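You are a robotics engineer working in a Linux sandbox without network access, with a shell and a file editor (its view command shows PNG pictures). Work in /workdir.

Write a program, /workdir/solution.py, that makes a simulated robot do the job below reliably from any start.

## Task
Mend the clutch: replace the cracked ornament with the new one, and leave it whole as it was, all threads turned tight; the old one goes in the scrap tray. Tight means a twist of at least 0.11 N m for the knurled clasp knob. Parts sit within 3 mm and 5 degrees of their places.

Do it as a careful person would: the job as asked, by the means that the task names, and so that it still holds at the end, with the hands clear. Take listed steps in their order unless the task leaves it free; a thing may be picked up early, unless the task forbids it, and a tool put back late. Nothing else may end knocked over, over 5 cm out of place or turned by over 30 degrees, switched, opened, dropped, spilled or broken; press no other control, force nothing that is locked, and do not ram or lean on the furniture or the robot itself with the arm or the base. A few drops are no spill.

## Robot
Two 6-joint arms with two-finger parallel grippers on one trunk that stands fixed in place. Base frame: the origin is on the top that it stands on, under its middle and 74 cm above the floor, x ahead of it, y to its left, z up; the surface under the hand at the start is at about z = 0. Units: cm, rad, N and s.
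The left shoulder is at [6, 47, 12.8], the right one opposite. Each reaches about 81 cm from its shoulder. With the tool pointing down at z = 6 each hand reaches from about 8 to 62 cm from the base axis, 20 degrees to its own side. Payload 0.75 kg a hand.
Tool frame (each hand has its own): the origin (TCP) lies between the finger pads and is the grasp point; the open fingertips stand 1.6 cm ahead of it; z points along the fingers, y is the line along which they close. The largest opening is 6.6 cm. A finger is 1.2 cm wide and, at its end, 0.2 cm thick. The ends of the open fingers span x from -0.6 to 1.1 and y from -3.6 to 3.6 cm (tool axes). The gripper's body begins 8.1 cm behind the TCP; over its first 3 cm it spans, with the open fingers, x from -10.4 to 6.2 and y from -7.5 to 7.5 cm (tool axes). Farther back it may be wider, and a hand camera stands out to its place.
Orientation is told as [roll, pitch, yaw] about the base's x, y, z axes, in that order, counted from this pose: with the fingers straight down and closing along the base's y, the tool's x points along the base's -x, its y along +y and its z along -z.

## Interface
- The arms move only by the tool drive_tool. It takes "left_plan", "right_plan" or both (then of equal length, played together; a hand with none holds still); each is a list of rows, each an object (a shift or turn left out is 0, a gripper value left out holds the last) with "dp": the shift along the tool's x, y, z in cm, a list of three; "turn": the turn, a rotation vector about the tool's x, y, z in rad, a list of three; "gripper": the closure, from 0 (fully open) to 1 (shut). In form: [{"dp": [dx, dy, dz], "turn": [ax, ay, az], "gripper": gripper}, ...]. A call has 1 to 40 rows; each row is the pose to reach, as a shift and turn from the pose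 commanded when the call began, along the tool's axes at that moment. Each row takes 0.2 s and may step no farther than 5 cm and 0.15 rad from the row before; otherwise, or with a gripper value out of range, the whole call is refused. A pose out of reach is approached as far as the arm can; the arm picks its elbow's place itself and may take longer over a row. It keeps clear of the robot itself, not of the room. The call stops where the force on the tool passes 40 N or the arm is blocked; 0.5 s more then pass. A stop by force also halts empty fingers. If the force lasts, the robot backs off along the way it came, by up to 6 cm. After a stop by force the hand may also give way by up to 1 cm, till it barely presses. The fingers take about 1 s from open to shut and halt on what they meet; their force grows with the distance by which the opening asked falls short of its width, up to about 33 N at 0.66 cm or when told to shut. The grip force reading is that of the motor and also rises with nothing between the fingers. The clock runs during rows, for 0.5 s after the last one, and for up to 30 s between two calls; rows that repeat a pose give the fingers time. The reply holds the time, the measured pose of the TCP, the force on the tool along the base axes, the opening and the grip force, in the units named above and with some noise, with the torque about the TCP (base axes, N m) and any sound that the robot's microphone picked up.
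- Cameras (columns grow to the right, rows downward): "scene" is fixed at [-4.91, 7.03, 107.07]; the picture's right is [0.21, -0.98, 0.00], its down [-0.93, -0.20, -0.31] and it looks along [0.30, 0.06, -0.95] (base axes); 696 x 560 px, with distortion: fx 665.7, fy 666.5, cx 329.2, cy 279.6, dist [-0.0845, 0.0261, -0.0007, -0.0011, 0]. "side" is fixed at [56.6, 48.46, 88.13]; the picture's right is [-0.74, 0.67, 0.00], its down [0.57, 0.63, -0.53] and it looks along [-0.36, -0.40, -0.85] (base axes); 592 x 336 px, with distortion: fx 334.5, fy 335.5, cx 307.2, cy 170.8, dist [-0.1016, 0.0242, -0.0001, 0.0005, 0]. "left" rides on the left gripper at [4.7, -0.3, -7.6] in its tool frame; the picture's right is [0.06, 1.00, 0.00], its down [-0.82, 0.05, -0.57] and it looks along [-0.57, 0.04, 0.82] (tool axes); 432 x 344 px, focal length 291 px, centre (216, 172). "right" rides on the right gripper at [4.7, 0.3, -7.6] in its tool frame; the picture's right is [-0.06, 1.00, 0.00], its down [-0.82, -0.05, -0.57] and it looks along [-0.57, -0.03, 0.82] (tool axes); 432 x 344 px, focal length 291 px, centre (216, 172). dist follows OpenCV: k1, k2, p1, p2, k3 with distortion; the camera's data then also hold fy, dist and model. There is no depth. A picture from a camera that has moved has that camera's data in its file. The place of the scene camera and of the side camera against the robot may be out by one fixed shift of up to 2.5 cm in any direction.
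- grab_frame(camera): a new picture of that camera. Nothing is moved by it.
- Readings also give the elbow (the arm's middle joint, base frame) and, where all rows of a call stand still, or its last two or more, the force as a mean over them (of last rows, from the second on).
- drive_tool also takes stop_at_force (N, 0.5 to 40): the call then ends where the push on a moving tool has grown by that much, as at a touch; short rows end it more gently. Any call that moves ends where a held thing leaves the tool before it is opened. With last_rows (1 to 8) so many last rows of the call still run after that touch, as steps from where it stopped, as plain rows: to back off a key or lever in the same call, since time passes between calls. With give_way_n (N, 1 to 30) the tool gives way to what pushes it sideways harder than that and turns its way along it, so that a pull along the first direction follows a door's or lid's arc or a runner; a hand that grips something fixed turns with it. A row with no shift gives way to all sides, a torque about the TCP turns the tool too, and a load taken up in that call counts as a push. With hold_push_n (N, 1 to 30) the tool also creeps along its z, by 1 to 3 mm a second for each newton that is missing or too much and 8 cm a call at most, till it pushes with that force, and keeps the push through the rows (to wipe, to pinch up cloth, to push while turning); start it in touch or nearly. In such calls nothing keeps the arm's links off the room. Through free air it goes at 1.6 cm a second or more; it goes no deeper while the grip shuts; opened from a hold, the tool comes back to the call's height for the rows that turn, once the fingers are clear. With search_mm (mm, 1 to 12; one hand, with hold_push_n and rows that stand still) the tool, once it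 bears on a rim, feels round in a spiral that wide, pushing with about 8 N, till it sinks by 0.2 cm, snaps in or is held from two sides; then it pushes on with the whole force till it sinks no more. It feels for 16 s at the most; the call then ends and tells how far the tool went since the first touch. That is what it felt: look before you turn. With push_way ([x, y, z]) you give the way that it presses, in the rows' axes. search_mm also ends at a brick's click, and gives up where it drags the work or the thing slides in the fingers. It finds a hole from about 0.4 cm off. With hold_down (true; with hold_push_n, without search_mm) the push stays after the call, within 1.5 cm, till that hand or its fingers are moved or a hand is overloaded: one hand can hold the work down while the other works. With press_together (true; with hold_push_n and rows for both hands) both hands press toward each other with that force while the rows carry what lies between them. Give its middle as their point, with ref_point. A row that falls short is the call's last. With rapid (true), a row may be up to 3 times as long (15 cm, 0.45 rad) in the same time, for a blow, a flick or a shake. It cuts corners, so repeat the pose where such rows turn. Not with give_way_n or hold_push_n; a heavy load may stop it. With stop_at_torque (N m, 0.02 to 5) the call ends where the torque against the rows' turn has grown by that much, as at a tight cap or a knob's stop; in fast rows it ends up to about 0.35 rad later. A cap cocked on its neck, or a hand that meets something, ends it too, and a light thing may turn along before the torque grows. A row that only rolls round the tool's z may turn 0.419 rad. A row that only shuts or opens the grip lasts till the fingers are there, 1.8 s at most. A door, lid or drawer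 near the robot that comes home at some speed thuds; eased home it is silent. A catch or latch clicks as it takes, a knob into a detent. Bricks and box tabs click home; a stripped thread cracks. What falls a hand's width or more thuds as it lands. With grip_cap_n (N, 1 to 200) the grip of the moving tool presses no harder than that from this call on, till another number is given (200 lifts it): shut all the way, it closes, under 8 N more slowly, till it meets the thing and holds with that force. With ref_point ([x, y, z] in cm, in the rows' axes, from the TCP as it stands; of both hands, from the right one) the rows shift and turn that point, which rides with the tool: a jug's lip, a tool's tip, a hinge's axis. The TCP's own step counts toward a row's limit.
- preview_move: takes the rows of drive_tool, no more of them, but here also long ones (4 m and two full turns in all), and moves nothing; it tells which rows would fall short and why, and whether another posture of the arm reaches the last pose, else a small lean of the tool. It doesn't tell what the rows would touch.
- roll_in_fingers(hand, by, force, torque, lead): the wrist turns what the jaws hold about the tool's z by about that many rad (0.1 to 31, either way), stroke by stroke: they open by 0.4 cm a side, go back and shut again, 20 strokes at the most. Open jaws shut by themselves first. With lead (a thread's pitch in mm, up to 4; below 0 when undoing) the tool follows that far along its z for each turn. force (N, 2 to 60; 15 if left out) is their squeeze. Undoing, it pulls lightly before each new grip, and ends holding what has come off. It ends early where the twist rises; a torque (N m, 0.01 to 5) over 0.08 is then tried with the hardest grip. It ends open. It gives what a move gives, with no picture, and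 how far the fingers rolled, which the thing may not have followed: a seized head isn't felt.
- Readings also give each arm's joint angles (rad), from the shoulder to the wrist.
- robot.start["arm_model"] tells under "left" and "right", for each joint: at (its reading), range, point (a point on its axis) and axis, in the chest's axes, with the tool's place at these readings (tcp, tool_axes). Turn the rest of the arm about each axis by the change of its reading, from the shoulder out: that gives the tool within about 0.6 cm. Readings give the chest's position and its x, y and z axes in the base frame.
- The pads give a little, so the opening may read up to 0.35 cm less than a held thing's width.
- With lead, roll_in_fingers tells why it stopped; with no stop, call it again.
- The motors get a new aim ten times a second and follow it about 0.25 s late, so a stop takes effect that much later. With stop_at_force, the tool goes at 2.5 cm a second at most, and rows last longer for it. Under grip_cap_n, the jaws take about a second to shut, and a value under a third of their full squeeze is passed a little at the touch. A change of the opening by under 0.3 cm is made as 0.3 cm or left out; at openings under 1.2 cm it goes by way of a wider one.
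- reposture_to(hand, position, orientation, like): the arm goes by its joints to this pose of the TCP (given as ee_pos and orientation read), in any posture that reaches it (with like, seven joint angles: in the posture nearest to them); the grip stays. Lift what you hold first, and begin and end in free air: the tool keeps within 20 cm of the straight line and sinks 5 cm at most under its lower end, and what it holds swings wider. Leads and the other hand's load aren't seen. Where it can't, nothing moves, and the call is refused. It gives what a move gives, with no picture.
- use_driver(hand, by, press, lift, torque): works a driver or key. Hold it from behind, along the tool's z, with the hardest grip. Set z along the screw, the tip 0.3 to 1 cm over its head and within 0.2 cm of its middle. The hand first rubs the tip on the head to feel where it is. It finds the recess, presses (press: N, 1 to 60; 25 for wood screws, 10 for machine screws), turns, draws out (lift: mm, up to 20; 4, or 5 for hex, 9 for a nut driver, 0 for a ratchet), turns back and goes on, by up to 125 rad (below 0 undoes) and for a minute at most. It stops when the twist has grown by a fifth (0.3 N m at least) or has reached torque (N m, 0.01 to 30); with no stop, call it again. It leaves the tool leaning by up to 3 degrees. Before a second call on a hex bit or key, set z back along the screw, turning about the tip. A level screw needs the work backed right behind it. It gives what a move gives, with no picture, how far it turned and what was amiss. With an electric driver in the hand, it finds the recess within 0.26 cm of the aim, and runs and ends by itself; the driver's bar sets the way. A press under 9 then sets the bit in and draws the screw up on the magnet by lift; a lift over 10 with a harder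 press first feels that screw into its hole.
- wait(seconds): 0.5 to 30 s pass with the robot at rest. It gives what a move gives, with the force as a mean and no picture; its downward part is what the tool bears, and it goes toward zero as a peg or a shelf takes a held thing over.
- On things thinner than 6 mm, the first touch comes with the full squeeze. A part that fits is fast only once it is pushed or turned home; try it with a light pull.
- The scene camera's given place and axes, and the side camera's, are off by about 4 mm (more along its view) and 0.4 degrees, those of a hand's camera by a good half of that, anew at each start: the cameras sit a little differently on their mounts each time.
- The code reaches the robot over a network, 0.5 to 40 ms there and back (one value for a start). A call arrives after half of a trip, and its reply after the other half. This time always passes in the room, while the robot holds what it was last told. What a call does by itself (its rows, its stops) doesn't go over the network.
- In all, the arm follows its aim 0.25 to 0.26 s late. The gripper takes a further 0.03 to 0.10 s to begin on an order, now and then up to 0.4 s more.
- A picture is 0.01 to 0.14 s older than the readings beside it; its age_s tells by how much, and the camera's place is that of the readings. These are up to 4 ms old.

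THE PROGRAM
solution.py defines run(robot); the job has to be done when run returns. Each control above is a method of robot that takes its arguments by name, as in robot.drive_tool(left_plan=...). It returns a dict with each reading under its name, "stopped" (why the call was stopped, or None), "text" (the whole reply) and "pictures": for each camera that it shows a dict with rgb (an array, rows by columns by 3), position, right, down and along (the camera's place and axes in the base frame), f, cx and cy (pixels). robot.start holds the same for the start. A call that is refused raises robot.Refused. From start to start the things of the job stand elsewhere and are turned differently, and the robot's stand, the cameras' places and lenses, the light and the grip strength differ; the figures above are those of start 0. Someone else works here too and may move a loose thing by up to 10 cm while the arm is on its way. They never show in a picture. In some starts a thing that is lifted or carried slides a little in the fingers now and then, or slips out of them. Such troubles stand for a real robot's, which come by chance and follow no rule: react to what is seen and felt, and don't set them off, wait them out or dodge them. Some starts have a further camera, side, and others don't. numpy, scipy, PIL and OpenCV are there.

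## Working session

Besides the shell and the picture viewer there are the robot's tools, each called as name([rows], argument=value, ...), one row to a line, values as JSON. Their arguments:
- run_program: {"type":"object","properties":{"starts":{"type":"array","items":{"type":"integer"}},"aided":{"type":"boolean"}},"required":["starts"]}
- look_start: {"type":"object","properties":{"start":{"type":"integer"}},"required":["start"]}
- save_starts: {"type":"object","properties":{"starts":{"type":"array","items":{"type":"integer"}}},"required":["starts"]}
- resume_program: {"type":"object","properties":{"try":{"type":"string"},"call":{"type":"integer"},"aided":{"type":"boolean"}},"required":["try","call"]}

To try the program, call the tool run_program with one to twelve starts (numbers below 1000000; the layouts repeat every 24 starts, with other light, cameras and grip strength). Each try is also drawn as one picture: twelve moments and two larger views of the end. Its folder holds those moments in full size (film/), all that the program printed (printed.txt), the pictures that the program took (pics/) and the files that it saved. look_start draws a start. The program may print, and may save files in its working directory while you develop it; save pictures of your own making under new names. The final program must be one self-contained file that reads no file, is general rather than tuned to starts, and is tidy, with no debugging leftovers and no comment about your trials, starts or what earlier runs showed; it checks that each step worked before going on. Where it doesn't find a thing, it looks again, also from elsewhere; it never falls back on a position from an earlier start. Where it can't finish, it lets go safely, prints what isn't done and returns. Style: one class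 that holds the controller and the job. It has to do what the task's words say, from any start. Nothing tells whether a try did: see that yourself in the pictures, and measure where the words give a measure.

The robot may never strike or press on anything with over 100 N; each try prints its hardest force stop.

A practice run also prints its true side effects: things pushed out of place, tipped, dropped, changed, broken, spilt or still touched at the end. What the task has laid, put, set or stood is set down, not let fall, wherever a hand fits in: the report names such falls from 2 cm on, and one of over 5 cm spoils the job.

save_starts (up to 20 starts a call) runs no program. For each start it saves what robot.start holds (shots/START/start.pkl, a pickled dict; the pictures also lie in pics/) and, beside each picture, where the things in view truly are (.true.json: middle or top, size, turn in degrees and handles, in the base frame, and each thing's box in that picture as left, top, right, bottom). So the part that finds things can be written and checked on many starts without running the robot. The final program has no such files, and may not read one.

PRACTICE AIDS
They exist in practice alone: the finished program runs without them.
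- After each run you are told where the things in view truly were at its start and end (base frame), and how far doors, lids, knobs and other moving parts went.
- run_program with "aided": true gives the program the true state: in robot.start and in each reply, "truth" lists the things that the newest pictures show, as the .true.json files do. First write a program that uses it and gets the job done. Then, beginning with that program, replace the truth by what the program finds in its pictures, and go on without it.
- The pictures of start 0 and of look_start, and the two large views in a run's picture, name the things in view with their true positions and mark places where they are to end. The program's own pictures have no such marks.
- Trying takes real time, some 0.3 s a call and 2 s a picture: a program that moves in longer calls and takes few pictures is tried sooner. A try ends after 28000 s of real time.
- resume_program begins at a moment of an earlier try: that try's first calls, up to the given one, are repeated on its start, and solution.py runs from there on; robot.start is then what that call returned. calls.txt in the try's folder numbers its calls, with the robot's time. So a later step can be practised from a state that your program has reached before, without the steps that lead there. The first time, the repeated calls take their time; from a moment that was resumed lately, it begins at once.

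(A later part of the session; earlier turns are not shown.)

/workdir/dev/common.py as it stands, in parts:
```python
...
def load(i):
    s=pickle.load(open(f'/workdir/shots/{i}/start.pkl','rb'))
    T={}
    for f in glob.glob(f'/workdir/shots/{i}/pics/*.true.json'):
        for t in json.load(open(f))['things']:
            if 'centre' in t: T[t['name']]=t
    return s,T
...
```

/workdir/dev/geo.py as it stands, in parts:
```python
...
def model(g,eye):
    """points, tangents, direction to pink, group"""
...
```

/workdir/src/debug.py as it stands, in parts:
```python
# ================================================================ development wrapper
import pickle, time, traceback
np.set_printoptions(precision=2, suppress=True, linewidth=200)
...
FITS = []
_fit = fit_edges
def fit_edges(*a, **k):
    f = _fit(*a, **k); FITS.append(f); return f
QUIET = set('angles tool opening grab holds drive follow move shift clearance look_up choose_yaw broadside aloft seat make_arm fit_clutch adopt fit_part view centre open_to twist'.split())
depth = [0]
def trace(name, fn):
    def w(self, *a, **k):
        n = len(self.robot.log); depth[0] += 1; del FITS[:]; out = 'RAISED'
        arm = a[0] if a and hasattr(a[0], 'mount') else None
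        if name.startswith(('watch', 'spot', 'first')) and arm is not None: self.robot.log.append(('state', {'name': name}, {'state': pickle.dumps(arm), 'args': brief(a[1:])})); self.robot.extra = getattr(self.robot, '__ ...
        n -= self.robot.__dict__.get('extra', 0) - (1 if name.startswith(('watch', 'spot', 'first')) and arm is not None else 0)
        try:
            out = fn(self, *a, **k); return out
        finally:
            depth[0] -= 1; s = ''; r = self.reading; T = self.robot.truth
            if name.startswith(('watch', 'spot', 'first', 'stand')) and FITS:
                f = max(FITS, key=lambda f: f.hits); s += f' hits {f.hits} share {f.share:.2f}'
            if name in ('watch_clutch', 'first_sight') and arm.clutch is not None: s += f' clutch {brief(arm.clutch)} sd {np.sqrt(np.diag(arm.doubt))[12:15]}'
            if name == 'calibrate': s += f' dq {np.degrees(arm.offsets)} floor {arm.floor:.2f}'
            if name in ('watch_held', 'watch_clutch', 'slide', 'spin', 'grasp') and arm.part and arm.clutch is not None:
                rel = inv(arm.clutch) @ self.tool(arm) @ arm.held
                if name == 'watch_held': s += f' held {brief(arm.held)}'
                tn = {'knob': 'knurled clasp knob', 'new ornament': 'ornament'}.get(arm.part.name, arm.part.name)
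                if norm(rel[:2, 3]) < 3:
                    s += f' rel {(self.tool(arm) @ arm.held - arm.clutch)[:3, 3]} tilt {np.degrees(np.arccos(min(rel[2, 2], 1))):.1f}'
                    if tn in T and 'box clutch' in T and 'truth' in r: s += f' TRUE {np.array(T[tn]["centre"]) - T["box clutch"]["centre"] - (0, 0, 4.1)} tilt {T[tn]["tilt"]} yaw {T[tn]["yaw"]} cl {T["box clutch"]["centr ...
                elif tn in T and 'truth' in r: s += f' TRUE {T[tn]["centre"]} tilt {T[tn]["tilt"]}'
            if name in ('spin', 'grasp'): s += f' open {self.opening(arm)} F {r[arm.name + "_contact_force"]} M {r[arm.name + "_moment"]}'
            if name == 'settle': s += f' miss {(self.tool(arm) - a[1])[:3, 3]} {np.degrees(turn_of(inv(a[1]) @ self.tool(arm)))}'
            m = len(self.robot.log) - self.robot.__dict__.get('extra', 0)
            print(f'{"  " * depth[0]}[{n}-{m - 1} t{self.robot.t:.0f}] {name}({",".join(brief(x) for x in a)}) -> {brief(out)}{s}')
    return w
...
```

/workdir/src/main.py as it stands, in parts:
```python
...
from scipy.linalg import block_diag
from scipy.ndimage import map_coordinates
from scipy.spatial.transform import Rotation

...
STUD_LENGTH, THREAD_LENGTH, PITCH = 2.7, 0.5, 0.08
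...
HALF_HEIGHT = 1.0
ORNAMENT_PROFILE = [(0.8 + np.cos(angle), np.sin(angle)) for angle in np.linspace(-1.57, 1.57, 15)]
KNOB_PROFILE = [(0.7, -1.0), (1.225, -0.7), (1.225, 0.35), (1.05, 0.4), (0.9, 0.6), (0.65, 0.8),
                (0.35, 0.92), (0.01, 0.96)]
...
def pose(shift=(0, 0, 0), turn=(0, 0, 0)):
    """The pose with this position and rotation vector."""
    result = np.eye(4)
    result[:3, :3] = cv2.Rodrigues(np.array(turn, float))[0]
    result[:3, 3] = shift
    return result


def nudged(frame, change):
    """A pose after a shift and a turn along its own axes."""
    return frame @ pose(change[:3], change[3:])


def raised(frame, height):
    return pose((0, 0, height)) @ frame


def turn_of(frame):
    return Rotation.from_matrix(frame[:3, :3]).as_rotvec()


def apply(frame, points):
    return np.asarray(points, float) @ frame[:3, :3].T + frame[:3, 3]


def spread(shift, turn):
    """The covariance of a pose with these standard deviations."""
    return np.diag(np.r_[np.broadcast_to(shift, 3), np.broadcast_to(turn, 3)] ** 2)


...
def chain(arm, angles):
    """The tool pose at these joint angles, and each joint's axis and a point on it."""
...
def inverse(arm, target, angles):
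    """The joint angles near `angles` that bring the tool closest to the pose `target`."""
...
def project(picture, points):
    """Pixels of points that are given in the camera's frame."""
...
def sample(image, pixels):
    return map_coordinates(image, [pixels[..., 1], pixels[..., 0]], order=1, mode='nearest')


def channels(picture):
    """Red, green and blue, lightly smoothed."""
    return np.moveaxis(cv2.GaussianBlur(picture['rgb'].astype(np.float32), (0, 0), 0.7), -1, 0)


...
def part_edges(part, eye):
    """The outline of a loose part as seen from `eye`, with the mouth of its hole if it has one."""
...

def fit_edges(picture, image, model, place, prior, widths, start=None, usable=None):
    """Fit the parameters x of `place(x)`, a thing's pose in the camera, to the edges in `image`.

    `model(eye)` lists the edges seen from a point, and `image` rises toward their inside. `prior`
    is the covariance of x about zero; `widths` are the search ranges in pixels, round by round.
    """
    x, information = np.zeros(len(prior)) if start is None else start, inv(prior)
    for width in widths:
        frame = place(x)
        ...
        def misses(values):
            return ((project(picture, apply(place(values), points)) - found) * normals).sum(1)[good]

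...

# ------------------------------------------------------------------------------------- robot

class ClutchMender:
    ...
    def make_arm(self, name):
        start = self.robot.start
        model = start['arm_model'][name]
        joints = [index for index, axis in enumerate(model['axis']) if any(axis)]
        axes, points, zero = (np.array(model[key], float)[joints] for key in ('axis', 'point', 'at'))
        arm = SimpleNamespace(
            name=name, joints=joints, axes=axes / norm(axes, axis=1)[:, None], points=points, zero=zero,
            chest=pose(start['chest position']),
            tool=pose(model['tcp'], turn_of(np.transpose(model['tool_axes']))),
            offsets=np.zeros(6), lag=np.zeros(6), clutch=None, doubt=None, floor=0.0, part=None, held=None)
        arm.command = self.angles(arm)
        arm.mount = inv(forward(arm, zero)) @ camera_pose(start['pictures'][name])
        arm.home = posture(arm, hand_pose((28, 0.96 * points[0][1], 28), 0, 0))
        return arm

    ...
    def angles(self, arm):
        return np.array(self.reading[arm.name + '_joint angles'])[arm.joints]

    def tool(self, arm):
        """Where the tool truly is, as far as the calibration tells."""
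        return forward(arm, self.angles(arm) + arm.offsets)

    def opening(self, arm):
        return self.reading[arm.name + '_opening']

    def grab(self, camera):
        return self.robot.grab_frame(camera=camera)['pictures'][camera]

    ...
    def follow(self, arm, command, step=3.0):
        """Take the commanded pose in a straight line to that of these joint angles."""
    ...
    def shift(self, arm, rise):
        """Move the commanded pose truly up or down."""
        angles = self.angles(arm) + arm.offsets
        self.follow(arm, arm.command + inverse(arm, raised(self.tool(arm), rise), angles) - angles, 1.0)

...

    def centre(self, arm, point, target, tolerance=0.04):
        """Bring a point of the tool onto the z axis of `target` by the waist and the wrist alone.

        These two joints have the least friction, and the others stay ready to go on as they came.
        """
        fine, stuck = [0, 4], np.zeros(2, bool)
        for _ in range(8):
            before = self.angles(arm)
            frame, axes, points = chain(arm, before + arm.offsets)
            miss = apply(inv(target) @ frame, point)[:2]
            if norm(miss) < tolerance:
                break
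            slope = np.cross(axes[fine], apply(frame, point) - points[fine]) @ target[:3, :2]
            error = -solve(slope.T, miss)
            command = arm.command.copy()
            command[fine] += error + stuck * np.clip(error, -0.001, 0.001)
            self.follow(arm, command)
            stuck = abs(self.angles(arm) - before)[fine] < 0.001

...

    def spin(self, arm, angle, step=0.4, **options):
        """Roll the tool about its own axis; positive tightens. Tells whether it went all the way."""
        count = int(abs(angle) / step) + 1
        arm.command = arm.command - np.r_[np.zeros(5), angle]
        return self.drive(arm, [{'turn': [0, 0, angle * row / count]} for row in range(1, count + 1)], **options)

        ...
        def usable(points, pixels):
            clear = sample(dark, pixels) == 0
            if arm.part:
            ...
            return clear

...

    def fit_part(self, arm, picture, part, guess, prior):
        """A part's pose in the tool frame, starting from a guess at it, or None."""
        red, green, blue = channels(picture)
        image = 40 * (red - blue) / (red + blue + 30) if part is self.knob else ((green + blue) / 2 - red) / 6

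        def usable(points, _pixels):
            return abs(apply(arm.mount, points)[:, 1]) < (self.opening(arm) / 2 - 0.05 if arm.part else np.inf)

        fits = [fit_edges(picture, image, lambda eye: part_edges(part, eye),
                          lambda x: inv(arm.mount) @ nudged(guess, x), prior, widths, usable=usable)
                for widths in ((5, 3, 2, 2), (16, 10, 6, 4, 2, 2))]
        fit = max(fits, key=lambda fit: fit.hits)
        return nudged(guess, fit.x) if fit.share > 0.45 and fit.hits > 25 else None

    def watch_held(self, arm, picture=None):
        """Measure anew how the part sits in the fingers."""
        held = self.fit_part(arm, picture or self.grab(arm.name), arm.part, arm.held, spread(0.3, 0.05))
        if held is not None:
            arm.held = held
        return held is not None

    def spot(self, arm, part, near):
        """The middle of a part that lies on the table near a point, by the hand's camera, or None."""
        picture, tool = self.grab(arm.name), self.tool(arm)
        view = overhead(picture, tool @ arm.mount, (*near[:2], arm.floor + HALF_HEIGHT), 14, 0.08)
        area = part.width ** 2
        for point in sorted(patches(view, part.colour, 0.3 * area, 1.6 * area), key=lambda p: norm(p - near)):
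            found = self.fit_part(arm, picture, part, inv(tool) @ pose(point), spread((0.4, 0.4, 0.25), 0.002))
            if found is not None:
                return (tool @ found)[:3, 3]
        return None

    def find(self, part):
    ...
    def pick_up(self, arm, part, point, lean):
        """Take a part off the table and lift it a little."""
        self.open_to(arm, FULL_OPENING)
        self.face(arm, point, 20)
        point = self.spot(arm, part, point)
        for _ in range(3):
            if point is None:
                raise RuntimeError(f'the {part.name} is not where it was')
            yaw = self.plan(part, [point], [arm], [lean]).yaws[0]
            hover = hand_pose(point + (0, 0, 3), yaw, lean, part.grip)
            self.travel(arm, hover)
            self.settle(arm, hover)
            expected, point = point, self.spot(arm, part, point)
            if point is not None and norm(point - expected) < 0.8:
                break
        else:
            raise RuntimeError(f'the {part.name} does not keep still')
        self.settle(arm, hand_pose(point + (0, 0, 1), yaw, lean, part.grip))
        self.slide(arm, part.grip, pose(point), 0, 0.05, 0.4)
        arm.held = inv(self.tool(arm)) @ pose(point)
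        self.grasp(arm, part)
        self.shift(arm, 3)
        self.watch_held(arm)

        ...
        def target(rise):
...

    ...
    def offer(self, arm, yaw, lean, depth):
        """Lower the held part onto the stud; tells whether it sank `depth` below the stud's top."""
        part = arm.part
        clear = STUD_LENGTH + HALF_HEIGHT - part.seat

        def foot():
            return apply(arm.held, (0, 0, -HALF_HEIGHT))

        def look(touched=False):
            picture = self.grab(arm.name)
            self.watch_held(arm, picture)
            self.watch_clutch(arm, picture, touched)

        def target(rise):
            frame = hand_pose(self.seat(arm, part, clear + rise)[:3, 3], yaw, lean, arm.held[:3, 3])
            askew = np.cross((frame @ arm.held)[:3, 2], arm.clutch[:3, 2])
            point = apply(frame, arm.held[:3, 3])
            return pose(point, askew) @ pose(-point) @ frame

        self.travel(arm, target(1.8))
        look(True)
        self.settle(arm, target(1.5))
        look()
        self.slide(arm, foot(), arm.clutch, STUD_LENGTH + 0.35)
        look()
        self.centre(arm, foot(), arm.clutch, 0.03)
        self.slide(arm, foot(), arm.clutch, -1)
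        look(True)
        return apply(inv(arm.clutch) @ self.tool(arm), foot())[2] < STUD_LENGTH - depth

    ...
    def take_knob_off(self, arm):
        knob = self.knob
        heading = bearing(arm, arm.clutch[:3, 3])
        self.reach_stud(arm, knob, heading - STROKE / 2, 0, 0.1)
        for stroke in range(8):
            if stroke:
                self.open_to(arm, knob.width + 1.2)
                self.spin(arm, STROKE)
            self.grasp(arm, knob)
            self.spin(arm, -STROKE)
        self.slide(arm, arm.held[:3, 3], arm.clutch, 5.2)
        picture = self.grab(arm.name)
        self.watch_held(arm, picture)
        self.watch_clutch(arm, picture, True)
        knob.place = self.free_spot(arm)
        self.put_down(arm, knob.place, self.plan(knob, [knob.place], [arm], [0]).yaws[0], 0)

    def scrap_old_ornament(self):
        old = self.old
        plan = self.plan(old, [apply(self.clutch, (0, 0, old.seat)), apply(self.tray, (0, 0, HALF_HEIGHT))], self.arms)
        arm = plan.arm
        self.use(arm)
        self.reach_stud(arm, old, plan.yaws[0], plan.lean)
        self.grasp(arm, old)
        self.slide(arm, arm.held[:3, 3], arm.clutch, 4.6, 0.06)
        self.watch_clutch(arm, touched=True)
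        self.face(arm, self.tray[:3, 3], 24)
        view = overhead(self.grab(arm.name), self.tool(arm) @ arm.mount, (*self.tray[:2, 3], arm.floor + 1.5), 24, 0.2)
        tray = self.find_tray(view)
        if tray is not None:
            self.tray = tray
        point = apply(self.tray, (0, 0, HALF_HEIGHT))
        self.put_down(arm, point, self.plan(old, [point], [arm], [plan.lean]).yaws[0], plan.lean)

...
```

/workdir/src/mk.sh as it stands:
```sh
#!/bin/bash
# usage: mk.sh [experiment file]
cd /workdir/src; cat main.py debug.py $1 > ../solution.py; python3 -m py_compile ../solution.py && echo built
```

```bash
cd /workdir; cp src/main.py src/main_v1.py; python3 - <<'E'
import re
s=open('src/main.py').read()
s=s.replace("from scipy.ndimage import map_coordinates\n","from scipy.ndimage import map_coordinates, maximum_filter\nfrom scipy.spatial import KDTree\n")
s=s.replace("""ORNAMENT_PROFILE = [(0.8 + np.cos(angle), np.sin(angle)) for angle in np.linspace(-1.57, 1.57, 15)]
""","""ORNAMENT_PROFILE = [(0.8, -1.0), (1.55, -0.9), (1.78, -0.7), (1.84, -0.5), (1.85, -0.21), (1.81, 0.13),
                    (1.64, 0.44), (1.39, 0.7), (0.95, 0.87), (0.4, 0.96)]
STONE_RINGS = ((1.846, -0.623), (1.907, -0.223), (1.859, 0.137), (1.662, 0.441), (1.38, 0.695))
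STONE_STEP = np.pi / 6
""")
old=s[s.index("def fit_edges("):s.index("# ------------------------------------------------------------------------------------- robot")]
new='''def refine(misses, x, prior, width):
    """Parameters near x that make `misses(x)` small, outliers aside, and their covariance."""
    information, miss = inv(prior), misses(x)
    slope = np.column_stack([misses(x + step) - miss for step in np.eye(len(x)) * 1e-5]) / 1e-5
    for _ in range(4):
        weighted = slope.T / (1 + (4 * miss / width) ** 2) / (0.3 * width) ** 2
        curvature = information + weighted @ slope
        x = x - solve(curvature, information @ x + weighted @ miss)
        miss = misses(x)
    return SimpleNamespace(x=x, covariance=inv(curvature), miss=miss)


def fit_edges(picture, image, model, place, prior, widths, start=None, usable=None):
    """Fit the parameters x of `place(x)`, a thing's pose in the camera, to the edges in `image`.

    `model(eye)` lists the edges seen from a point, and `image` rises toward their inside. `prior`
    is the covariance of x about zero; `widths` are the search ranges in pixels, round by round.
    """
    fit = SimpleNamespace(x=np.zeros(len(prior)) if start is None else start)
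    for width in widths:
        frame = place(fit.x)
        points, along, inward = model(inv(frame)[:3, 3]).transpose(1, 0, 2)
        pixels, ahead, inside = (project(picture, apply(frame, points + 1e-3 * way)) for way in (0, along, inward))
        normals = (ahead - pixels)[:, ::-1] * (1, -1)
        normals *= (np.sign(((inside - pixels) * normals).sum(1)) / (norm(normals, axis=1) + 1e-12))[:, None]
        offsets = np.arange(-width - 1, width + 1.1, 0.5)
        profiles = sample(image, pixels[:, None] + offsets[:, None] * normals[:, None])
        slopes = profiles[:, 2:] - profiles[:, :-2]
        peaks = slopes[:, 1:-1].argmax(1) + 1
        before, peak, after = (slopes[np.arange(len(peaks)), peaks + k] for k in (-1, 0, 1))
        finer = 0.25 * (before - after) / np.minimum(before + after - 2 * peak, -1e-9)
        shifts = offsets[peaks + 1] + np.clip(finer, -0.5, 0.5)
        found = pixels + shifts[:, None] * normals
        seen = ((pixels > 3) & (pixels < np.array(image.shape[::-1]) - 4)).all(1)
        if usable is not None:
            seen &= usable(apply(frame, points), found)
        good = seen & (peak > 1) & (abs(shifts) < width)
        fit = refine(lambda x: ((project(picture, apply(place(x), points)) - found) * normals).sum(1)[good],
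                     fit.x, prior, width)
    fit.hits = int((abs(fit.miss) < 0.8).sum())
    fit.share = fit.hits / max(seen.sum(), 1)
    return fit


def stones(eye):
    """The middles of those stones of an ornament that face `eye`."""
    radius, height = np.repeat(STONE_RINGS, 12, axis=0).T
    angle = np.arange(len(radius)) * STONE_STEP
    points = np.column_stack([radius * np.cos(angle), radius * np.sin(angle), height])
    normals = points * (1, 1, 2.4) + (0, 0, 0.5)
    return points[((eye - points) * normals).sum(1) > 0.3 * norm(eye - points, axis=1) * norm(normals, axis=1)]


def specks(image, radius):
    """The pixels, to a fraction, at which the image has a dark speck of about this radius."""
    response = cv2.GaussianBlur(image, (0, 0), 1.8 * radius) - cv2.GaussianBlur(image, (0, 0), 0.6 * radius)
    peaks = (response == maximum_filter(response, 5)) & (response > 0.5)
    pixels = np.argwhere(peaks[1:-1, 1:-1])[:, ::-1] + 1.0
    before, peak, after = (sample(response, pixels[:, None] + step * np.eye(2)) for step in (-1, 0, 1))
    return pixels + 0.5 * (before - after) / np.minimum(before + after - 2 * peak, -1e-9)


def fit_stones(picture, image, place, prior, starts):
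    """Like fit_edges, for the stones of an ornament, from the most promising of several starts."""
    found = KDTree(specks(image, max(0.075 * picture['f'] / norm(place(starts[0])[:3, 3]), 0.8)))

    def pair(x):
        frame = place(x)
        points = stones(inv(frame)[:3, 3])
        return points, *found.query(project(picture, apply(frame, points)))

    fits = []
    for start in sorted(starts, key=lambda x: np.minimum(pair(x)[1], 6).mean())[:12]:
        fit = SimpleNamespace(x=start)
        for width in (6, 4, 2.5, 1.5, 1.5):
            points, gaps, nearest = pair(fit.x)
            points, pixels = points[gaps < width], found.data[nearest[gaps < width]]
            fit = refine(lambda x: (project(picture, apply(place(x), points)) - pixels).ravel(), fit.x, prior, width)
        gaps = pair(fit.x)[1]
        fit.hits, fit.share = np.exp(-0.5 * gaps ** 2 / 0.6 ** 2).sum(), (gaps < 0.8).mean()
        fits.append(fit)
    return max(fits, key=lambda fit: fit.hits)


'''
s=s.replace(old,new)
open('src/main.py','w').write(s)
E
cat > dev/t_stones.py <<'E'
from lg import *
import time
rng=np.random.default_rng(0)
orn=SimpleNamespace(profile=ORNAMENT_PROFILE,hole=.33)
def go(p,guess,tilt):
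    r,g,b=channels(p); im=((g+b)/2-r)/6
    place=lambda x:nudged(guess,x)
    f=max([fit_edges(p,im,lambda e:part_edges(orn,e),place,spread(.3,.05),w) for w in ((5,3,2,2),(16,10,6,4,2,2))],key=lambda f:f.hits)
    g2=place(f.x); ax=g2[:3,:3].T@(1,0,0); ray=g2[:3,:3].T@g2[:3,3]/norm(g2[:3,3])
    starts=[np.r_[ray*d,turn_of(pose(turn=ax*t)@pose(turn=(0,0,a)))] for a in np.arange(-.5,.5,1/16)*STONE_STEP for t in tilt for d in (-.3,0,.3)]
    s=fit_stones(p,im,lambda x:nudged(g2,x),spread(.4,(.2,.2,1)),starts)
    return g2,nudged(g2,s.x),s,f
for name,V in (('W',pickle.load(open('W.pkl','rb'))),('V',pickle.load(open('V3.pkl','rb')))):
    for v in V:
        if norm(v['fr'][:3,3])>19: continue
        t=time.time(); guess=nudged(v['fr'],np.r_[rng.normal(0,.2,3),rng.normal(0,.05,2),0])@pose(turn=(0,0,rng.uniform(0,6)))
        g2,fr,s,f=go(v['p'],guess,(-.2,-.1,0,.1,.2))
        e=inv(v['fr'])@fr; e2=inv(v['fr'])@g2
        print(name,f'd {norm(v["fr"][:3,3]):.1f} sil {e2[:3,3]} {f.share:.2f} stones {e[:3,3]} tilt {np.degrees(e[:2,2])} spin {(np.degrees(np.arctan2(e[1,0],e[0,0]))+15)%30-15:.1f} hits {s.hits:.1f} {s.share:.2f} sd {np.sqrt(np.diag(s.covariance))[:4]} {time.time()-t:.2f}s')
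E
cd dev; python3 t_stones.py
```

```text
W d 12.0 sil [ 0.017 -0.041  0.013] 0.70 stones [ 0.003 -0.011 -0.019] tilt [0.143 0.022] spin -0.1 hits 16.4 0.79 sd [0.026 0.015 0.035 0.012] 0.11s
W d 10.0 sil [ 0.122 -0.161 -0.223] 0.57 stones [ 0.    -0.002 -0.001] tilt [0.002 0.064] spin -0.0 hits 18.4 0.91 sd [0.012 0.016 0.022 0.01 ] 0.11s
W d 10.0 sil [ 0.034 -0.062 -0.1  ] 0.66 stones [ 0.001 -0.    -0.001] tilt [ 0.001 -0.013] spin 0.0 hits 18.7 0.91 sd [0.011 0.016 0.022 0.01 ] 0.11s
W d 10.0 sil [ 0.017 -0.036 -0.068] 0.65 stones [ 0.001  0.001 -0.   ] tilt [-0.006 -0.027] spin 0.0 hits 19.1 0.91 sd [0.01  0.017 0.022 0.01 ] 0.10s
W d 10.0 sil [ 0.03  -0.037 -0.07 ] 0.61 stones [-0.     0.001 -0.001] tilt [ 0.021 -0.052] spin -0.0 hits 18.9 0.95 sd [0.01  0.017 0.021 0.01 ] 0.10s
W d 10.2 sil [-0.054  0.113  0.009] 0.72 stones [-0.002 -0.001 -0.001] tilt [ 0.029 -0.017] spin -0.1 hits 17.2 0.91 sd [0.029 0.015 0.018 0.005] 0.11s
W d 13.2 sil [ 0.035  0.053 -0.16 ] 0.79 stones [ 0.002  0.002 -0.009] tilt [-0.054 -0.057] spin 0.0 hits 19.1 0.75 sd [0.012 0.015 0.038 0.016] 0.11s
W d 12.4 sil [ 0.053  0.079 -0.032] 0.70 stones [-0.005  0.005 -0.002] tilt [ 0.25  -0.124] spin 0.2 hits 17.8 0.86 sd [0.035 0.015 0.029 0.009] 0.11s
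W d 13.2 sil [ 0.01   0.031 -0.027] 0.78 stones [0.006 0.001 0.005] tilt [-0.194 -0.15 ] spin -0.1 hits 17.5 0.82 sd [0.042 0.035 0.032 0.01 ] 0.11s
W d 13.4 sil [ 0.057  0.101 -0.06 ] 0.73 stones [ 0.008  0.017 -0.005] tilt [-0.113 -0.418] spin 0.1 hits 17.7 0.83 sd [0.036 0.026 0.036 0.011] 0.11s
W d 12.9 sil [ 0.041  0.008 -0.122] 0.88 stones [ 0.01   0.007 -0.021] tilt [-0.302 -0.463] spin 0.2 hits 19.0 0.75 sd [0.013 0.016 0.039 0.016] 0.11s
V d 18.8 sil [-0.425 -0.103  0.252] 0.55 stones [-0.217 -0.03   0.149] tilt [-0.037 -0.757] spin 0.3 hits 14.4 0.62 sd [0.066 0.089 0.074 0.027] 0.11s
V d 13.8 sil [-0.11   0.003  0.32 ] 0.46 stones [-0.034  0.033  0.119] tilt [-1.587 -1.968] spin 0.7 hits 8.5 0.31 sd [0.028 0.032 0.097 0.036] 0.11s
V d 13.5 sil [-0.042 -0.049  0.289] 0.49 stones [ 0.033 -0.024  0.182] tilt [-2.912 -1.883] spin -0.6 hits 7.8 0.30 sd [0.038 0.031 0.08  0.044] 0.12s
V d 13.2 sil [-0.016 -0.128  0.33 ] 0.49 stones [-0.033  0.023  0.383] tilt [ 2.589 -9.485] spin 1.1 hits 8.3 0.34 sd [0.022 0.03  0.078 0.047] 0.11s
V d 13.3 sil [ 0.029 -0.064  0.332] 0.43 stones [-0.042 -0.027  0.264] tilt [ 4.304 -2.679] spin 0.8 hits 8.7 0.34 sd [0.019 0.036 0.088 0.031] 0.12s
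V d 13.8 sil [-0.136  0.046  0.36 ] 0.46 stones [-0.041  0.007  0.108] tilt [-1.609  0.09 ] spin -0.1 hits 12.0 0.54 sd [0.026 0.023 0.063 0.027] 0.11s
V d 14.0 sil [-0.111  0.004  0.285] 0.47 stones [-0.036  0.023  0.199] tilt [-3.335 -1.376] spin 0.6 hits 8.2 0.31 sd [0.032 0.033 0.111 0.04 ] 0.11s
V d 13.7 sil [-0.004 -0.092  0.359] 0.47 stones [-0.015  0.004  0.035] tilt [ 2.946 -1.9  ] spin 0.3 hits 8.5 0.33 sd [0.018 0.029 0.07  0.026] 0.11s
V d 14.8 sil [ 0.006 -0.184  0.452] 0.50 stones [ 0.011 -0.008  0.195] tilt [ 0.103 -5.287] spin 0.2 hits 10.7 0.50 sd [0.03  0.039 0.105 0.036] 0.11s
V d 16.5 sil [-0.006 -0.229  0.404] 0.55 stones [ 0.007 -0.037  0.102] tilt [ 0.467 -1.861] spin 0.1 hits 10.5 0.44 sd [0.071 0.04  0.112 0.035] 0.11s
V d 14.8 sil [-0.054 -0.077  0.342] 0.51 stones [0.011 0.003 0.323] tilt [-2.719 -6.414] spin 0.4 hits 9.6 0.37 sd [0.027 0.029 0.072 0.032] 0.11s
V d 14.6 sil [ 0.052 -0.102  0.374] 0.48 stones [-0.04  -0.017  0.259] tilt [ 4.656 -3.458] spin 0.6 hits 9.6 0.40 sd [0.019 0.031 0.073 0.039] 0.12s
V d 17.9 sil [ 0.355 -0.154  0.23 ] 0.48 stones [ 0.2   -0.038  0.133] tilt [ 0.097 -0.549] spin -0.7 hits 14.2 0.65 sd [0.082 0.058 0.082 0.024] 0.11s
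V d 18.6 sil [ 0.275 -0.121  0.355] 0.46 stones [ 0.145 -0.07   0.366] tilt [ 4.752 -1.433] spin 0.5 hits 9.9 0.39 sd [0.067 0.076 0.115 0.026] 0.12s
V d 12.9 sil [ 0.052 -0.033  0.264] 0.45 stones [-0.046 -0.008  0.155] tilt [ 4.829 -1.776] spin 0.2 hits 7.7 0.28 sd [0.027 0.025 0.092 0.039] 0.12s
V d 11.8 sil [ 0.034 -0.074  0.326] 0.42 stones [-0.01  -0.022  0.179] tilt [ 1.464 -2.89 ] spin -0.2 hits 9.6 0.41 sd [0.027 0.017 0.066 0.025] 0.10s
V d 12.8 sil [-0.003 -0.108  0.338] 0.49 stones [0.006 0.001 0.123] tilt [ 0.391 -3.83 ] spin 0.2 hits 9.1 0.38 sd [0.026 0.024 0.078 0.03 ] 0.10s
V d 12.8 sil [ 0.009 -0.108  0.305] 0.50 stones [0.042 0.003 0.109] tilt [-2.004 -3.258] spin -0.3 hits 8.7 0.39 sd [0.027 0.026 0.082 0.031] 0.10s
V d 13.6 sil [ 0.08  -0.025  0.276] 0.43 stones [0.054 0.01  0.247] tilt [ 1.72 -1.13] spin -0.6 hits 8.1 0.38 sd [0.029 0.03  0.097 0.038] 0.11s
V d 13.2 sil [ 0.052 -0.04   0.293] 0.43 stones [-0.032  0.006  0.139] tilt [ 4.575 -1.324] spin -0.0 hits 8.5 0.31 sd [0.026 0.025 0.065 0.034] 0.10s
V d 12.6 sil [-0.033 -0.113  0.37 ] 0.48 stones [ 0.027 -0.009  0.147] tilt [-0.95  -3.829] spin -0.4 hits 8.2 0.36 sd [0.028 0.024 0.082 0.034] 0.10s
V d 13.9 sil [-0.015 -0.198  0.35 ] 0.51 stones [ 0.009 -0.04   0.122] tilt [ 0.053 -2.212] spin -0.1 hits 11.0 0.44 sd [0.038 0.031 0.085 0.03 ] 0.10s
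V d 16.1 sil [-0.013 -0.281  0.415] 0.54 stones [ 0.003 -0.047  0.109] tilt [ 0.101 -1.746] spin -0.2 hits 12.4 0.54 sd [0.04  0.059 0.078 0.021] 0.10s
V d 14.8 sil [-0.061 -0.127  0.42 ] 0.52 stones [-0.001 -0.02   0.164] tilt [-0.441 -2.559] spin 0.3 hits 10.0 0.46 sd [0.033 0.034 0.09  0.032] 0.10s
V d 13.0 sil [ 0.029 -0.089  0.264] 0.43 stones [-0.013 -0.011  0.151] tilt [ 2.704 -2.483] spin -0.1 hits 10.5 0.44 sd [0.022 0.021 0.074 0.024] 0.11s
V d 14.5 sil [-0.115 -0.078  0.359] 0.45 stones [-0.041  0.092  0.334] tilt [ -2.756 -10.727] spin 0.9 hits 6.6 0.23 sd [0.033 0.021 0.084 0.033] 0.12s
V d 13.2 sil [-0.017 -0.089  0.306] 0.48 stones [0.028 0.033 0.086] tilt [-1.128 -4.936] spin 0.1 hits 8.2 0.33 sd [0.034 0.028 0.097 0.044] 0.11s
V d 14.2 sil [ 0.004 -0.087  0.401] 0.50 stones [-0.039  0.007  0.445] tilt [ 3.981 -9.541] spin 0.8 hits 8.8 0.38 sd [0.018 0.03  0.071 0.039] 0.11s
V d 14.1 sil [-0.016 -0.088  0.358] 0.43 stones [-0.04  -0.001  0.1  ] tilt [ 4.122 -1.824] spin 0.3 hits 8.8 0.38 sd [0.036 0.017 0.091 0.032] 0.10s
V d 15.1 sil [-0.152 -0.018  0.446] 0.46 stones [ 0.009 -0.008  0.15 ] tilt [-5.214 -0.282] spin 0.1 hits 8.8 0.33 sd [0.049 0.034 0.114 0.043] 0.12s
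V d 14.7 sil [-0.119 -0.031  0.365] 0.49 stones [0.016 0.056 0.35 ] tilt [-9.346 -6.413] spin 1.1 hits 7.3 0.31 sd [0.017 0.04  0.078 0.032] 0.12s
V d 14.1 sil [-0.006 -0.125  0.428] 0.47 stones [-0.018  0.043  0.443] tilt [  1.736 -12.75 ] spin -0.1 hits 8.6 0.34 sd [0.026 0.018 0.078 0.03 ] 0.11s
V d 15.2 sil [-0.005 -0.174  0.418] 0.52 stones [-0.008 -0.041  0.217] tilt [ 0.901 -3.953] spin 0.3 hits 8.6 0.38 sd [0.047 0.051 0.113 0.044] 0.12s
V d 17.2 sil [-0.021 -0.232  0.408] 0.53 stones [-0.011 -0.078  0.031] tilt [0.251 2.169] spin 0.4 hits 11.1 0.46 sd [0.066 0.027 0.095 0.024] 0.12s
V d 15.4 sil [-0.043 -0.084  0.343] 0.43 stones [-0.066 -0.009  0.284] tilt [ 1.729 -4.12 ] spin 1.9 hits 9.3 0.34 sd [0.028 0.037 0.083 0.023] 0.12s
V d 15.8 sil [ 0.035 -0.124  0.381] 0.50 stones [-0.04   0.035  0.119] tilt [ 3.612 -4.912] spin 0.0 hits 9.0 0.37 sd [0.037 0.029 0.098 0.043] 0.11s
V d 18.7 sil [ 0.445 -0.166  0.29 ] 0.41 stones [ 0.139 -0.052  0.103] tilt [0.395 0.16 ] spin 0.6 hits 14.0 0.58 sd [0.107 0.034 0.082 0.018] 0.11s
V d 13.5 sil [ 0.079 -0.019  0.289] 0.44 stones [0.144 0.087 0.603] tilt [ 1.638 -8.412] spin -3.3 hits 6.9 0.28 sd [0.022 0.028 0.069 0.029] 0.11s
V d 12.6 sil [ 0.013 -0.082  0.318] 0.44 stones [0.005 0.004 0.325] tilt [ 1.625 -6.642] spin -0.7 hits 9.1 0.40 sd [0.025 0.024 0.059 0.021] 0.11s
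V d 13.4 sil [ 0.009 -0.086  0.441] 0.46 stones [-0.031  0.019  0.451] tilt [  3.988 -10.627] spin -0.2 hits 7.0 0.31 sd [0.043 0.023 0.07  0.047] 0.11s
V d 13.5 sil [-0.019 -0.095  0.336] 0.47 stones [ 0.041 -0.014  0.133] tilt [-2.579 -2.47 ] spin -0.5 hits 7.6 0.27 sd [0.029 0.022 0.078 0.035] 0.11s
V d 14.2 sil [ 0.127 -0.009  0.38 ] 0.46 stones [0.042 0.009 0.213] tilt [ 2.939 -1.024] spin -0.4 hits 9.5 0.41 sd [0.038 0.03  0.102 0.037] 0.11s
V d 14.0 sil [ 0.084 -0.024  0.294] 0.47 stones [0.019 0.009 0.255] tilt [ 3.852 -2.143] spin -0.3 hits 7.7 0.30 sd [0.041 0.035 0.135 0.041] 0.11s
V d 13.5 sil [ 0.008 -0.111  0.429] 0.50 stones [-0.014  0.008  0.112] tilt [ 0.934 -3.383] spin 0.4 hits 8.3 0.34 sd [0.033 0.029 0.069 0.04 ] 0.11s
V d 14.6 sil [ 0.008 -0.185  0.432] 0.47 stones [ 0.005 -0.02   0.151] tilt [ 0.545 -3.413] spin -0.1 hits 9.5 0.42 sd [0.042 0.037 0.101 0.038] 0.13s
V d 16.5 sil [ 0.01  -0.25   0.441] 0.54 stones [ 0.018 -0.029  0.106] tilt [ 0.016 -2.324] spin -0.4 hits 11.0 0.43 sd [0.052 0.056 0.101 0.036] 0.10s
V d 15.5 sil [-0.037 -0.099  0.375] 0.58 stones [0.048 0.025 0.346] tilt [-5.233 -9.781] spin -0.4 hits 8.5 0.33 sd [0.041 0.03  0.078 0.037] 0.09s
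V d 13.8 sil [ 0.07  -0.065  0.289] 0.43 stones [ 0.005 -0.007  0.157] tilt [ 1.134 -2.404] spin -0.4 hits 8.5 0.32 sd [0.031 0.03  0.085 0.033] 0.11s
V d 18.8 sil [-0.313 -0.201  0.25 ] 0.50 stones [-0.1   -0.045  0.089] tilt [ 0.126 -0.214] spin 0.2 hits 13.7 0.62 sd [0.108 0.059 0.089 0.021] 0.12s
V d 13.6 sil [-0.04  -0.097  0.348] 0.49 stones [0.016 0.021 0.161] tilt [-1.916 -3.795] spin 0.6 hits 8.2 0.31 sd [0.026 0.032 0.133 0.035] 0.11s
V d 13.7 sil [ 0.006 -0.103  0.351] 0.51 stones [ 0.08  -0.073  0.418] tilt [-6.367 -3.843] spin -1.5 hits 8.3 0.34 sd [0.013 0.026 0.07  0.025] 0.12s
V d 13.7 sil [ 0.014 -0.112  0.388] 0.46 stones [-0.039  0.029  0.376] tilt [  3.994 -10.768] spin 1.0 hits 9.8 0.41 sd [0.033 0.018 0.056 0.03 ] 0.11s
V d 13.7 sil [ 0.013 -0.094  0.346] 0.46 stones [-0.032  0.007  0.07 ] tilt [ 2.035 -2.34 ] spin 0.2 hits 7.9 0.31 sd [0.036 0.027 0.098 0.035] 0.11s
V d 13.5 sil [-0.101 -0.009  0.295] 0.46 stones [-0.031  0.03   0.098] tilt [-0.69  -2.239] spin 0.8 hits 8.6 0.36 sd [0.027 0.029 0.099 0.032] 0.10s
V d 13.5 sil [-0.058 -0.063  0.309] 0.49 stones [ 0.021 -0.011  0.141] tilt [-2.677 -1.912] spin -0.3 hits 9.6 0.33 sd [0.025 0.025 0.085 0.028] 0.11s
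V d 14.0 sil [ 0.018 -0.114  0.384] 0.49 stones [-0.024  0.04   0.348] tilt [  2.302 -10.958] spin -0.2 hits 8.6 0.34 sd [0.032 0.025 0.068 0.028] 0.10s
V d 16.1 sil [ 0.02  -0.218  0.5  ] 0.52 stones [-0.01  -0.027  0.166] tilt [ 0.434 -3.496] spin 0.3 hits 8.8 0.42 sd [0.043 0.059 0.113 0.048] 0.10s
V d 17.3 sil [ 0.018 -0.276  0.402] 0.53 stones [-0.05  -0.063  0.187] tilt [ 2.622 -3.468] spin 1.4 hits 11.3 0.48 sd [0.025 0.073 0.088 0.023] 0.10s
V d 14.9 sil [-0.025 -0.119  0.38 ] 0.53 stones [ 0.039 -0.002  0.117] tilt [-1.95  -2.572] spin -0.3 hits 8.9 0.38 sd [0.037 0.033 0.103 0.037] 0.11s
V d 15.5 sil [ 0.035 -0.132  0.396] 0.47 stones [-0.02  -0.     0.311] tilt [ 3.879 -6.731] spin -0.1 hits 9.2 0.38 sd [0.028 0.038 0.09  0.028] 0.13s
```

```bash
cd /workdir; python3 - <<'E'
s=open('src/main.py').read()
old=s[s.index("    def fit_part("):s.index("    def spot(")]
new='''    def fit_part(self, arm, picture, part, guess, prior):
        """A part's pose in the tool frame, starting from a guess at it, or None."""
        red, green, blue = channels(picture)
        image = 40 * (red - blue) / (red + blue + 30) if part is self.knob else ((green + blue) / 2 - red) / 6

        def usable(points, _pixels):
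            return abs(apply(arm.mount, points)[:, 1]) < (self.opening(arm) / 2 - 0.05 if arm.part else np.inf)

        def place(x):
            return inv(arm.mount) @ nudged(guess, x)

        fits = [fit_edges(picture, image, lambda eye: part_edges(part, eye), place, prior, widths, usable=usable)
                for widths in ((5, 3, 2, 2), (16, 10, 6, 4, 2, 2))]
        fit = max(fits, key=lambda fit: fit.hits)
        if part is not self.new:
            return nudged(guess, fit.x) if fit.share > 0.45 and fit.hits > 25 else None
        ray = turn = guess[:3, :3].T @ (guess - arm.mount)[:3, 3] / 10
        starts = [np.r_[fit.x[:3] + depth * ray, turn_of(pose(turn=tilt * guess[1, :3]) @ pose(turn=(0, 0, spin)))]
                  for depth in (-0.3, 0, 0.3) for spin in np.arange(-0.5, 0.5, 1 / 16) * STONE_STEP
                  for tilt in (np.arange(-0.6, 0.65, 0.1) if arm.part else [0])]
        fit = fit_stones(picture, image, place, prior + spread(0, (0, 0, 1)), starts)
        return nudged(guess, fit.x) if fit.share > 0.55 and fit.hits > 10 else None

    def watch_held(self, arm, picture=None):
        """Measure anew how the part sits in the fingers."""
        prior = spread(0.3, 0.2 if arm.part is self.new else 0.05)
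        held = self.fit_part(arm, picture or self.grab(arm.name), arm.part, arm.held, prior)
        if held is not None:
            arm.held = held
        return held is not None

'''.replace("ray = turn =","ray =")
s=s.replace(old,new)
old=s[s.index("    def centre("):s.index("    def spin(")]
new='''    def steer(self, arm, point, target, rise=0.0):
        """Move up or down a little, and a point of the tool toward the z axis of `target`.

        Only the waist and the wrist steer: they have the least friction, and the other joints
        stay ready to go on as they came.
        """
        fine, before = [0, 4], self.angles(arm)
        frame, axes, points = chain(arm, before + arm.offsets)
        slope = np.cross(axes[fine], apply(frame, point) - points[fine]) @ target[:3, :2]
        error = -solve(slope.T, apply(inv(target) @ frame, point)[:2])
        change = inverse(arm, raised(frame, rise), before + arm.offsets) - before - arm.offsets
        change[fine] += error + arm.stuck * np.clip(error, -0.001, 0.001)
        self.follow(arm, arm.command + change)
        arm.stuck = abs(self.angles(arm) - before)[fine] < 0.001

    def centre(self, arm, point, target, tolerance):
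        """Bring a point of the tool onto the z axis of `target`."""
        for _ in range(8):
            if norm(apply(inv(target) @ self.tool(arm), point)[:2]) < tolerance:
                break
            self.steer(arm, point, target)

    def slide(self, arm, point, target, height, tolerance=0.1, step=0.3):
        """Run a point of the tool along the z axis of `target` up or down to a height above it.

        Ends early where it comes to bear on something, and returns the height that was reached.
        """
        def level():
            return apply(inv(target) @ self.tool(arm), point)[2]

        way = np.sign(height - level())
        pressed, slack = 0.0, 1.5
        while way * (height - level()) > 0.05 and pressed < slack:
            before = level()
            stride = min(step, max(way * (height - before), 0.12))
            self.steer(arm, point, target, way * stride)
            gone = way * (level() - before)
            if gone > 0.5 * stride:
                pressed, slack = 0.0, 0.55 if way < 0 else slack
                self.centre(arm, point, target, tolerance)
            else:
                pressed += stride - gone
        if pressed >= slack:
            self.shift(arm, -way * pressed)
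        return level()

'''
s=s.replace(old,new)
s=s.replace("offsets=np.zeros(6), lag=np.zeros(6), clutch=None,","offsets=np.zeros(6), lag=np.zeros(6), stuck=np.zeros(2), clutch=None,")
s=s.replace("self.slide(arm, part.grip, pose(point), 0, 0.05, 0.4)","self.slide(arm, part.grip, pose(point), 0, 0.1, 0.4)")
s=s.replace("self.slide(arm, arm.held[:3, 3], arm.clutch, 4.6, 0.06)","self.slide(arm, arm.held[:3, 3], arm.clutch, 4.6, 0.12)")
s=s.replace("self.slide(arm, arm.held[:3, 3], arm.clutch, 5.2)","self.slide(arm, arm.held[:3, 3], arm.clutch, 4.6, 0.2)")
s=s.replace("""        self.slide(arm, foot(), arm.clutch, -1)
        look(True)""","""        self.slide(arm, foot(), arm.clutch, STUD_LENGTH - 0.3, 0.04, 0.15)
        look()
        self.slide(arm, foot(), arm.clutch, -1)
        look(True)""")
open('src/main.py','w').write(s)
d=open('src/debug.py').read()
d=d.replace("_fit = fit_edges\ndef fit_edges(*a, **k):\n    f = _fit(*a, **k); FITS.append(f); return f","_fit = fit_edges; _fs = fit_stones\ndef fit_edges(*a, **k):\n    f = _fit(*a, **k); FITS.append(f); return f\ndef fit_stones(*a, **k):\n    f = _fs(*a, **k); FITS[:] = [f]; return f").replace("hits {f.hits} share","hits {f.hits:.0f} share").replace("view centre open_to","view steer open_to").replace("'slide', 'spin', 'grasp') and","'slide', 'spin', 'grasp', 'centre') and")
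d=d.replace("            m = len(","            if name == 'centre' and len(self.robot.log) - self.robot.__dict__.get('extra', 0) == n or name == 'centre' and depth[0] > 3: return out\n            m = len(")
open('src/debug.py','w').write(d)
E
grep -n "centre" src/debug.py | cut -c1-150; src/mk.sh
```

```text
10:            if 'centre' in t: s.truth[t['name']] = t
49:            if name in ('watch_held', 'watch_clutch', 'slide', 'spin', 'grasp', 'centre') and arm.part and arm.clutch is not None:
55:                    if tn in T and 'box clutch' in T and 'truth' in r: s += f' TRUE {np.array(T[tn]["centre"]) - T["box clutch"]["centre"] - (0, 0,
56:                elif tn in T and 'truth' in r: s += f' TRUE {T[tn]["centre"]} tilt {T[tn]["tilt"]}'
59:            if name == 'centre' and len(self.robot.log) - self.robot.__dict__.get('extra', 0) == n or name == 'centre' and depth[0] > 3: return out
built
```

```bash
cd /workdir; python3 - <<'E'
d=open('src/debug.py').read()
d=d.replace("            if name == 'centre' and len(self.robot.log) - self.robot.__dict__.get('extra', 0) == n or name == 'centre' and depth[0] > 3: return out\n","")
d=d.replace("            print(f'{\"  \" * depth[0]}[","            if out == 'RAISED' if isinstance(out, str) else name != 'centre' or sys._getframe(1).f_code.co_name != 'slide': print(f'{\"  \" * depth[0]}[")
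d=d.replace("import pickle, time, traceback","import pickle, sys, time, traceback")
open('src/debug.py','w').write(d)
E
src/mk.sh
```

```text
built
```

run_program(starts=[0], aided=true)

```text
start 0: the program ran to its end; ended at 312 s after 292 calls; force stops 0; side effects: clasp knob is still touched; picture: runs/011_start0/film.png
truly, at the start (base frame, cm): ornament middle [36.8, -8.2, 1.0], turned -28.0 degrees; knurled clasp knob middle [19.0, 10.0, 15.1], turned -90.0 degrees; cracked ornament middle [19.0, 10.0, 13.1], turned -90.0 degrees; scrap tray top [30.2, 29.9, 0.4], turned -72.0 degrees; scrap tray middle [30.2, 29.9, 1.3], turned -72.0 degrees; box clutch middle [19.0, 10.0, 8.0], turned -90.0 degrees; leaflet middle [61.6, 14.7, 13.3], turned -95.0 degrees; ribbon reel middle [65.8, 55.0, 1.3], turned -40.0 degrees
truly, at the end (base frame, cm): ornament middle [19.1, 10.2, 13.1], turned 28.0 degrees; knurled clasp knob middle [19.0, 10.1, 15.6], turned 30.0 degrees; cracked ornament middle [30.8, 29.2, 1.4], turned -118.0 degrees; scrap tray top [30.2, 29.9, 0.4], turned -72.0 degrees; box clutch middle [19.1, 10.1, 8.0], turned -90.0 degrees; scrap tray middle [30.2, 29.9, 1.3], turned -72.0 degrees; leaflet middle [61.6, 14.7, 13.3], turned -95.0 degrees; repair ticket middle [55.4, -23.0, 3.1], turned -90.0 degrees
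07]z[-2.6  0.8] rel [-0.06 -0.07  5.15] tilt 1.2 TRUE [ 0.1 -0.1  5.1] tilt 2 yaw 32.0 cl [18.9, 9.9, 8.0] 0
      [261-260 t291] watch_clutch(left,..,False) -> True hits 176 share 0.95 clutch T[18.19  9.61 12.48]z[ 0. -0.] sd [0.17 0.39 0.24] rel [-0.08 -0.08  5.13] tilt 1.3 TRUE [ 0.1 -0.1  5.1] tilt 2 yaw 32.0 cl [18.9, 9.9, 8.0] 0
      [261-267 t296] slide(left,[ 0.   -0.01  2.07],T[18.19  9.61 12.48]z[ 0. -0.],3.05) -> 3.05 rel [-0.04  0.01  4.05] tilt 1.4 TRUE [0.1 0.  4. ] tilt 2 yaw 32.0 cl [18.9, 9.9, 8.0] 0
      [269-268 t296] watch_held(left,..) -> True hits 50 share 0.96 held T[-0.04  0.    1.06]z[-2.7  1.9] rel [-0.04  0.01  4.06] tilt 2.4 TRUE [0.1 0.  4. ] tilt 2 yaw 32.0 cl [18.9, 9.9, 8.0] 0
      [269-268 t296] watch_clutch(left,..,False) -> True hits 161 share 0.91 clutch T[18.22  9.6  12.49]z[0. 0.] sd [0.17 0.39 0.24] rel [-0.07  0.02  4.03] tilt 2.3 TRUE [0.1 0.  4. ] tilt 2 yaw 32.0 cl [18.9, 9.9, 8.0] 0
      [269-276 t302] centre(left,[ 0.01 -0.03  2.06],T[18.22  9.6  12.49]z[0. 0.],0.03) -> None rel [0.08 0.06 4.  ] tilt 2.4 TRUE [0.3 0.  4. ] tilt 2 yaw 32.0 cl [18.9, 9.9, 8.0] 0
      [277-284 t308] slide(left,[ 0.01 -0.03  2.06],T[18.22  9.6  12.49]z[0. 0.],2.40,0.04,0.15) -> 2.69 rel [-0.02  0.12  3.69] tilt 3.2 TRUE [0.2 0.1 3.7] tilt 3 yaw 32.0 cl [18.9, 9.9, 8.0] 0
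      [286-285 t308] watch_held(left,..) -> True hits 50 share 0.96 held T[-0.04  0.01  1.06]z[-4.1  2.5] rel [-0.02  0.12  3.7 ] tilt 4.0 TRUE [0.2 0.1 3.7] tilt 3 yaw 32.0 cl [18.9, 9.9, 8.0] 0
      [286-285 t308] watch_clutch(left,..,False) -> True hits 159 share 0.94 clutch T[18.18  9.65 12.47]z[ 0.1 -0.1] sd [0.17 0.39 0.24] rel [0.03 0.07 3.74] tilt 4.1 TRUE [0.2 0.1 3.7] tilt 3 yaw 32.0 cl [18.9, 9.9, 8.0] 0
      [286-291 t312] slide(left,[ 0.03 -0.04  2.05],T[18.18  9.65 12.47]z[ 0.1 -0.1],-1) -> 2.53 rel [-0.06  0.08  3.53] tilt 4.1 TRUE [0.  0.  3.5] tilt 0 yaw 30.0 cl [19.1, 10.1, 8.0] 0
      [293-292 t312] watch_held(left,..) -> True hits 49 share 0.96 held T[-0.06 -0.    1.08]z[-5.5  0.2] rel [-0.05  0.07  3.51] tilt 2.9 TRUE [0.  0.  3.5] tilt 0 yaw 30.0 cl [19.1, 10.1, 8.0] 0
      [293-292 t312] watch_clutch(left,..,True) -> True hits 153 share 0.91 clutch T[18.25  9.72 12.5 ]z[0.  0.1] sd [0.18 0.38 0.24] rel [-0.12 -0.    3.48] tilt 2.9 TRUE [0.  0.  3.5] tilt 0 yaw 30.0 cl [19.1, 10.1, 8.0] 0
    [249-292 t312] offer(left,-0.06,0,0.10) -> True
  [229-292 t312] put_knob_on(left) -> None
[1-292 t312] mend() -> None
real 261 cpu 14 sim 312.2
```

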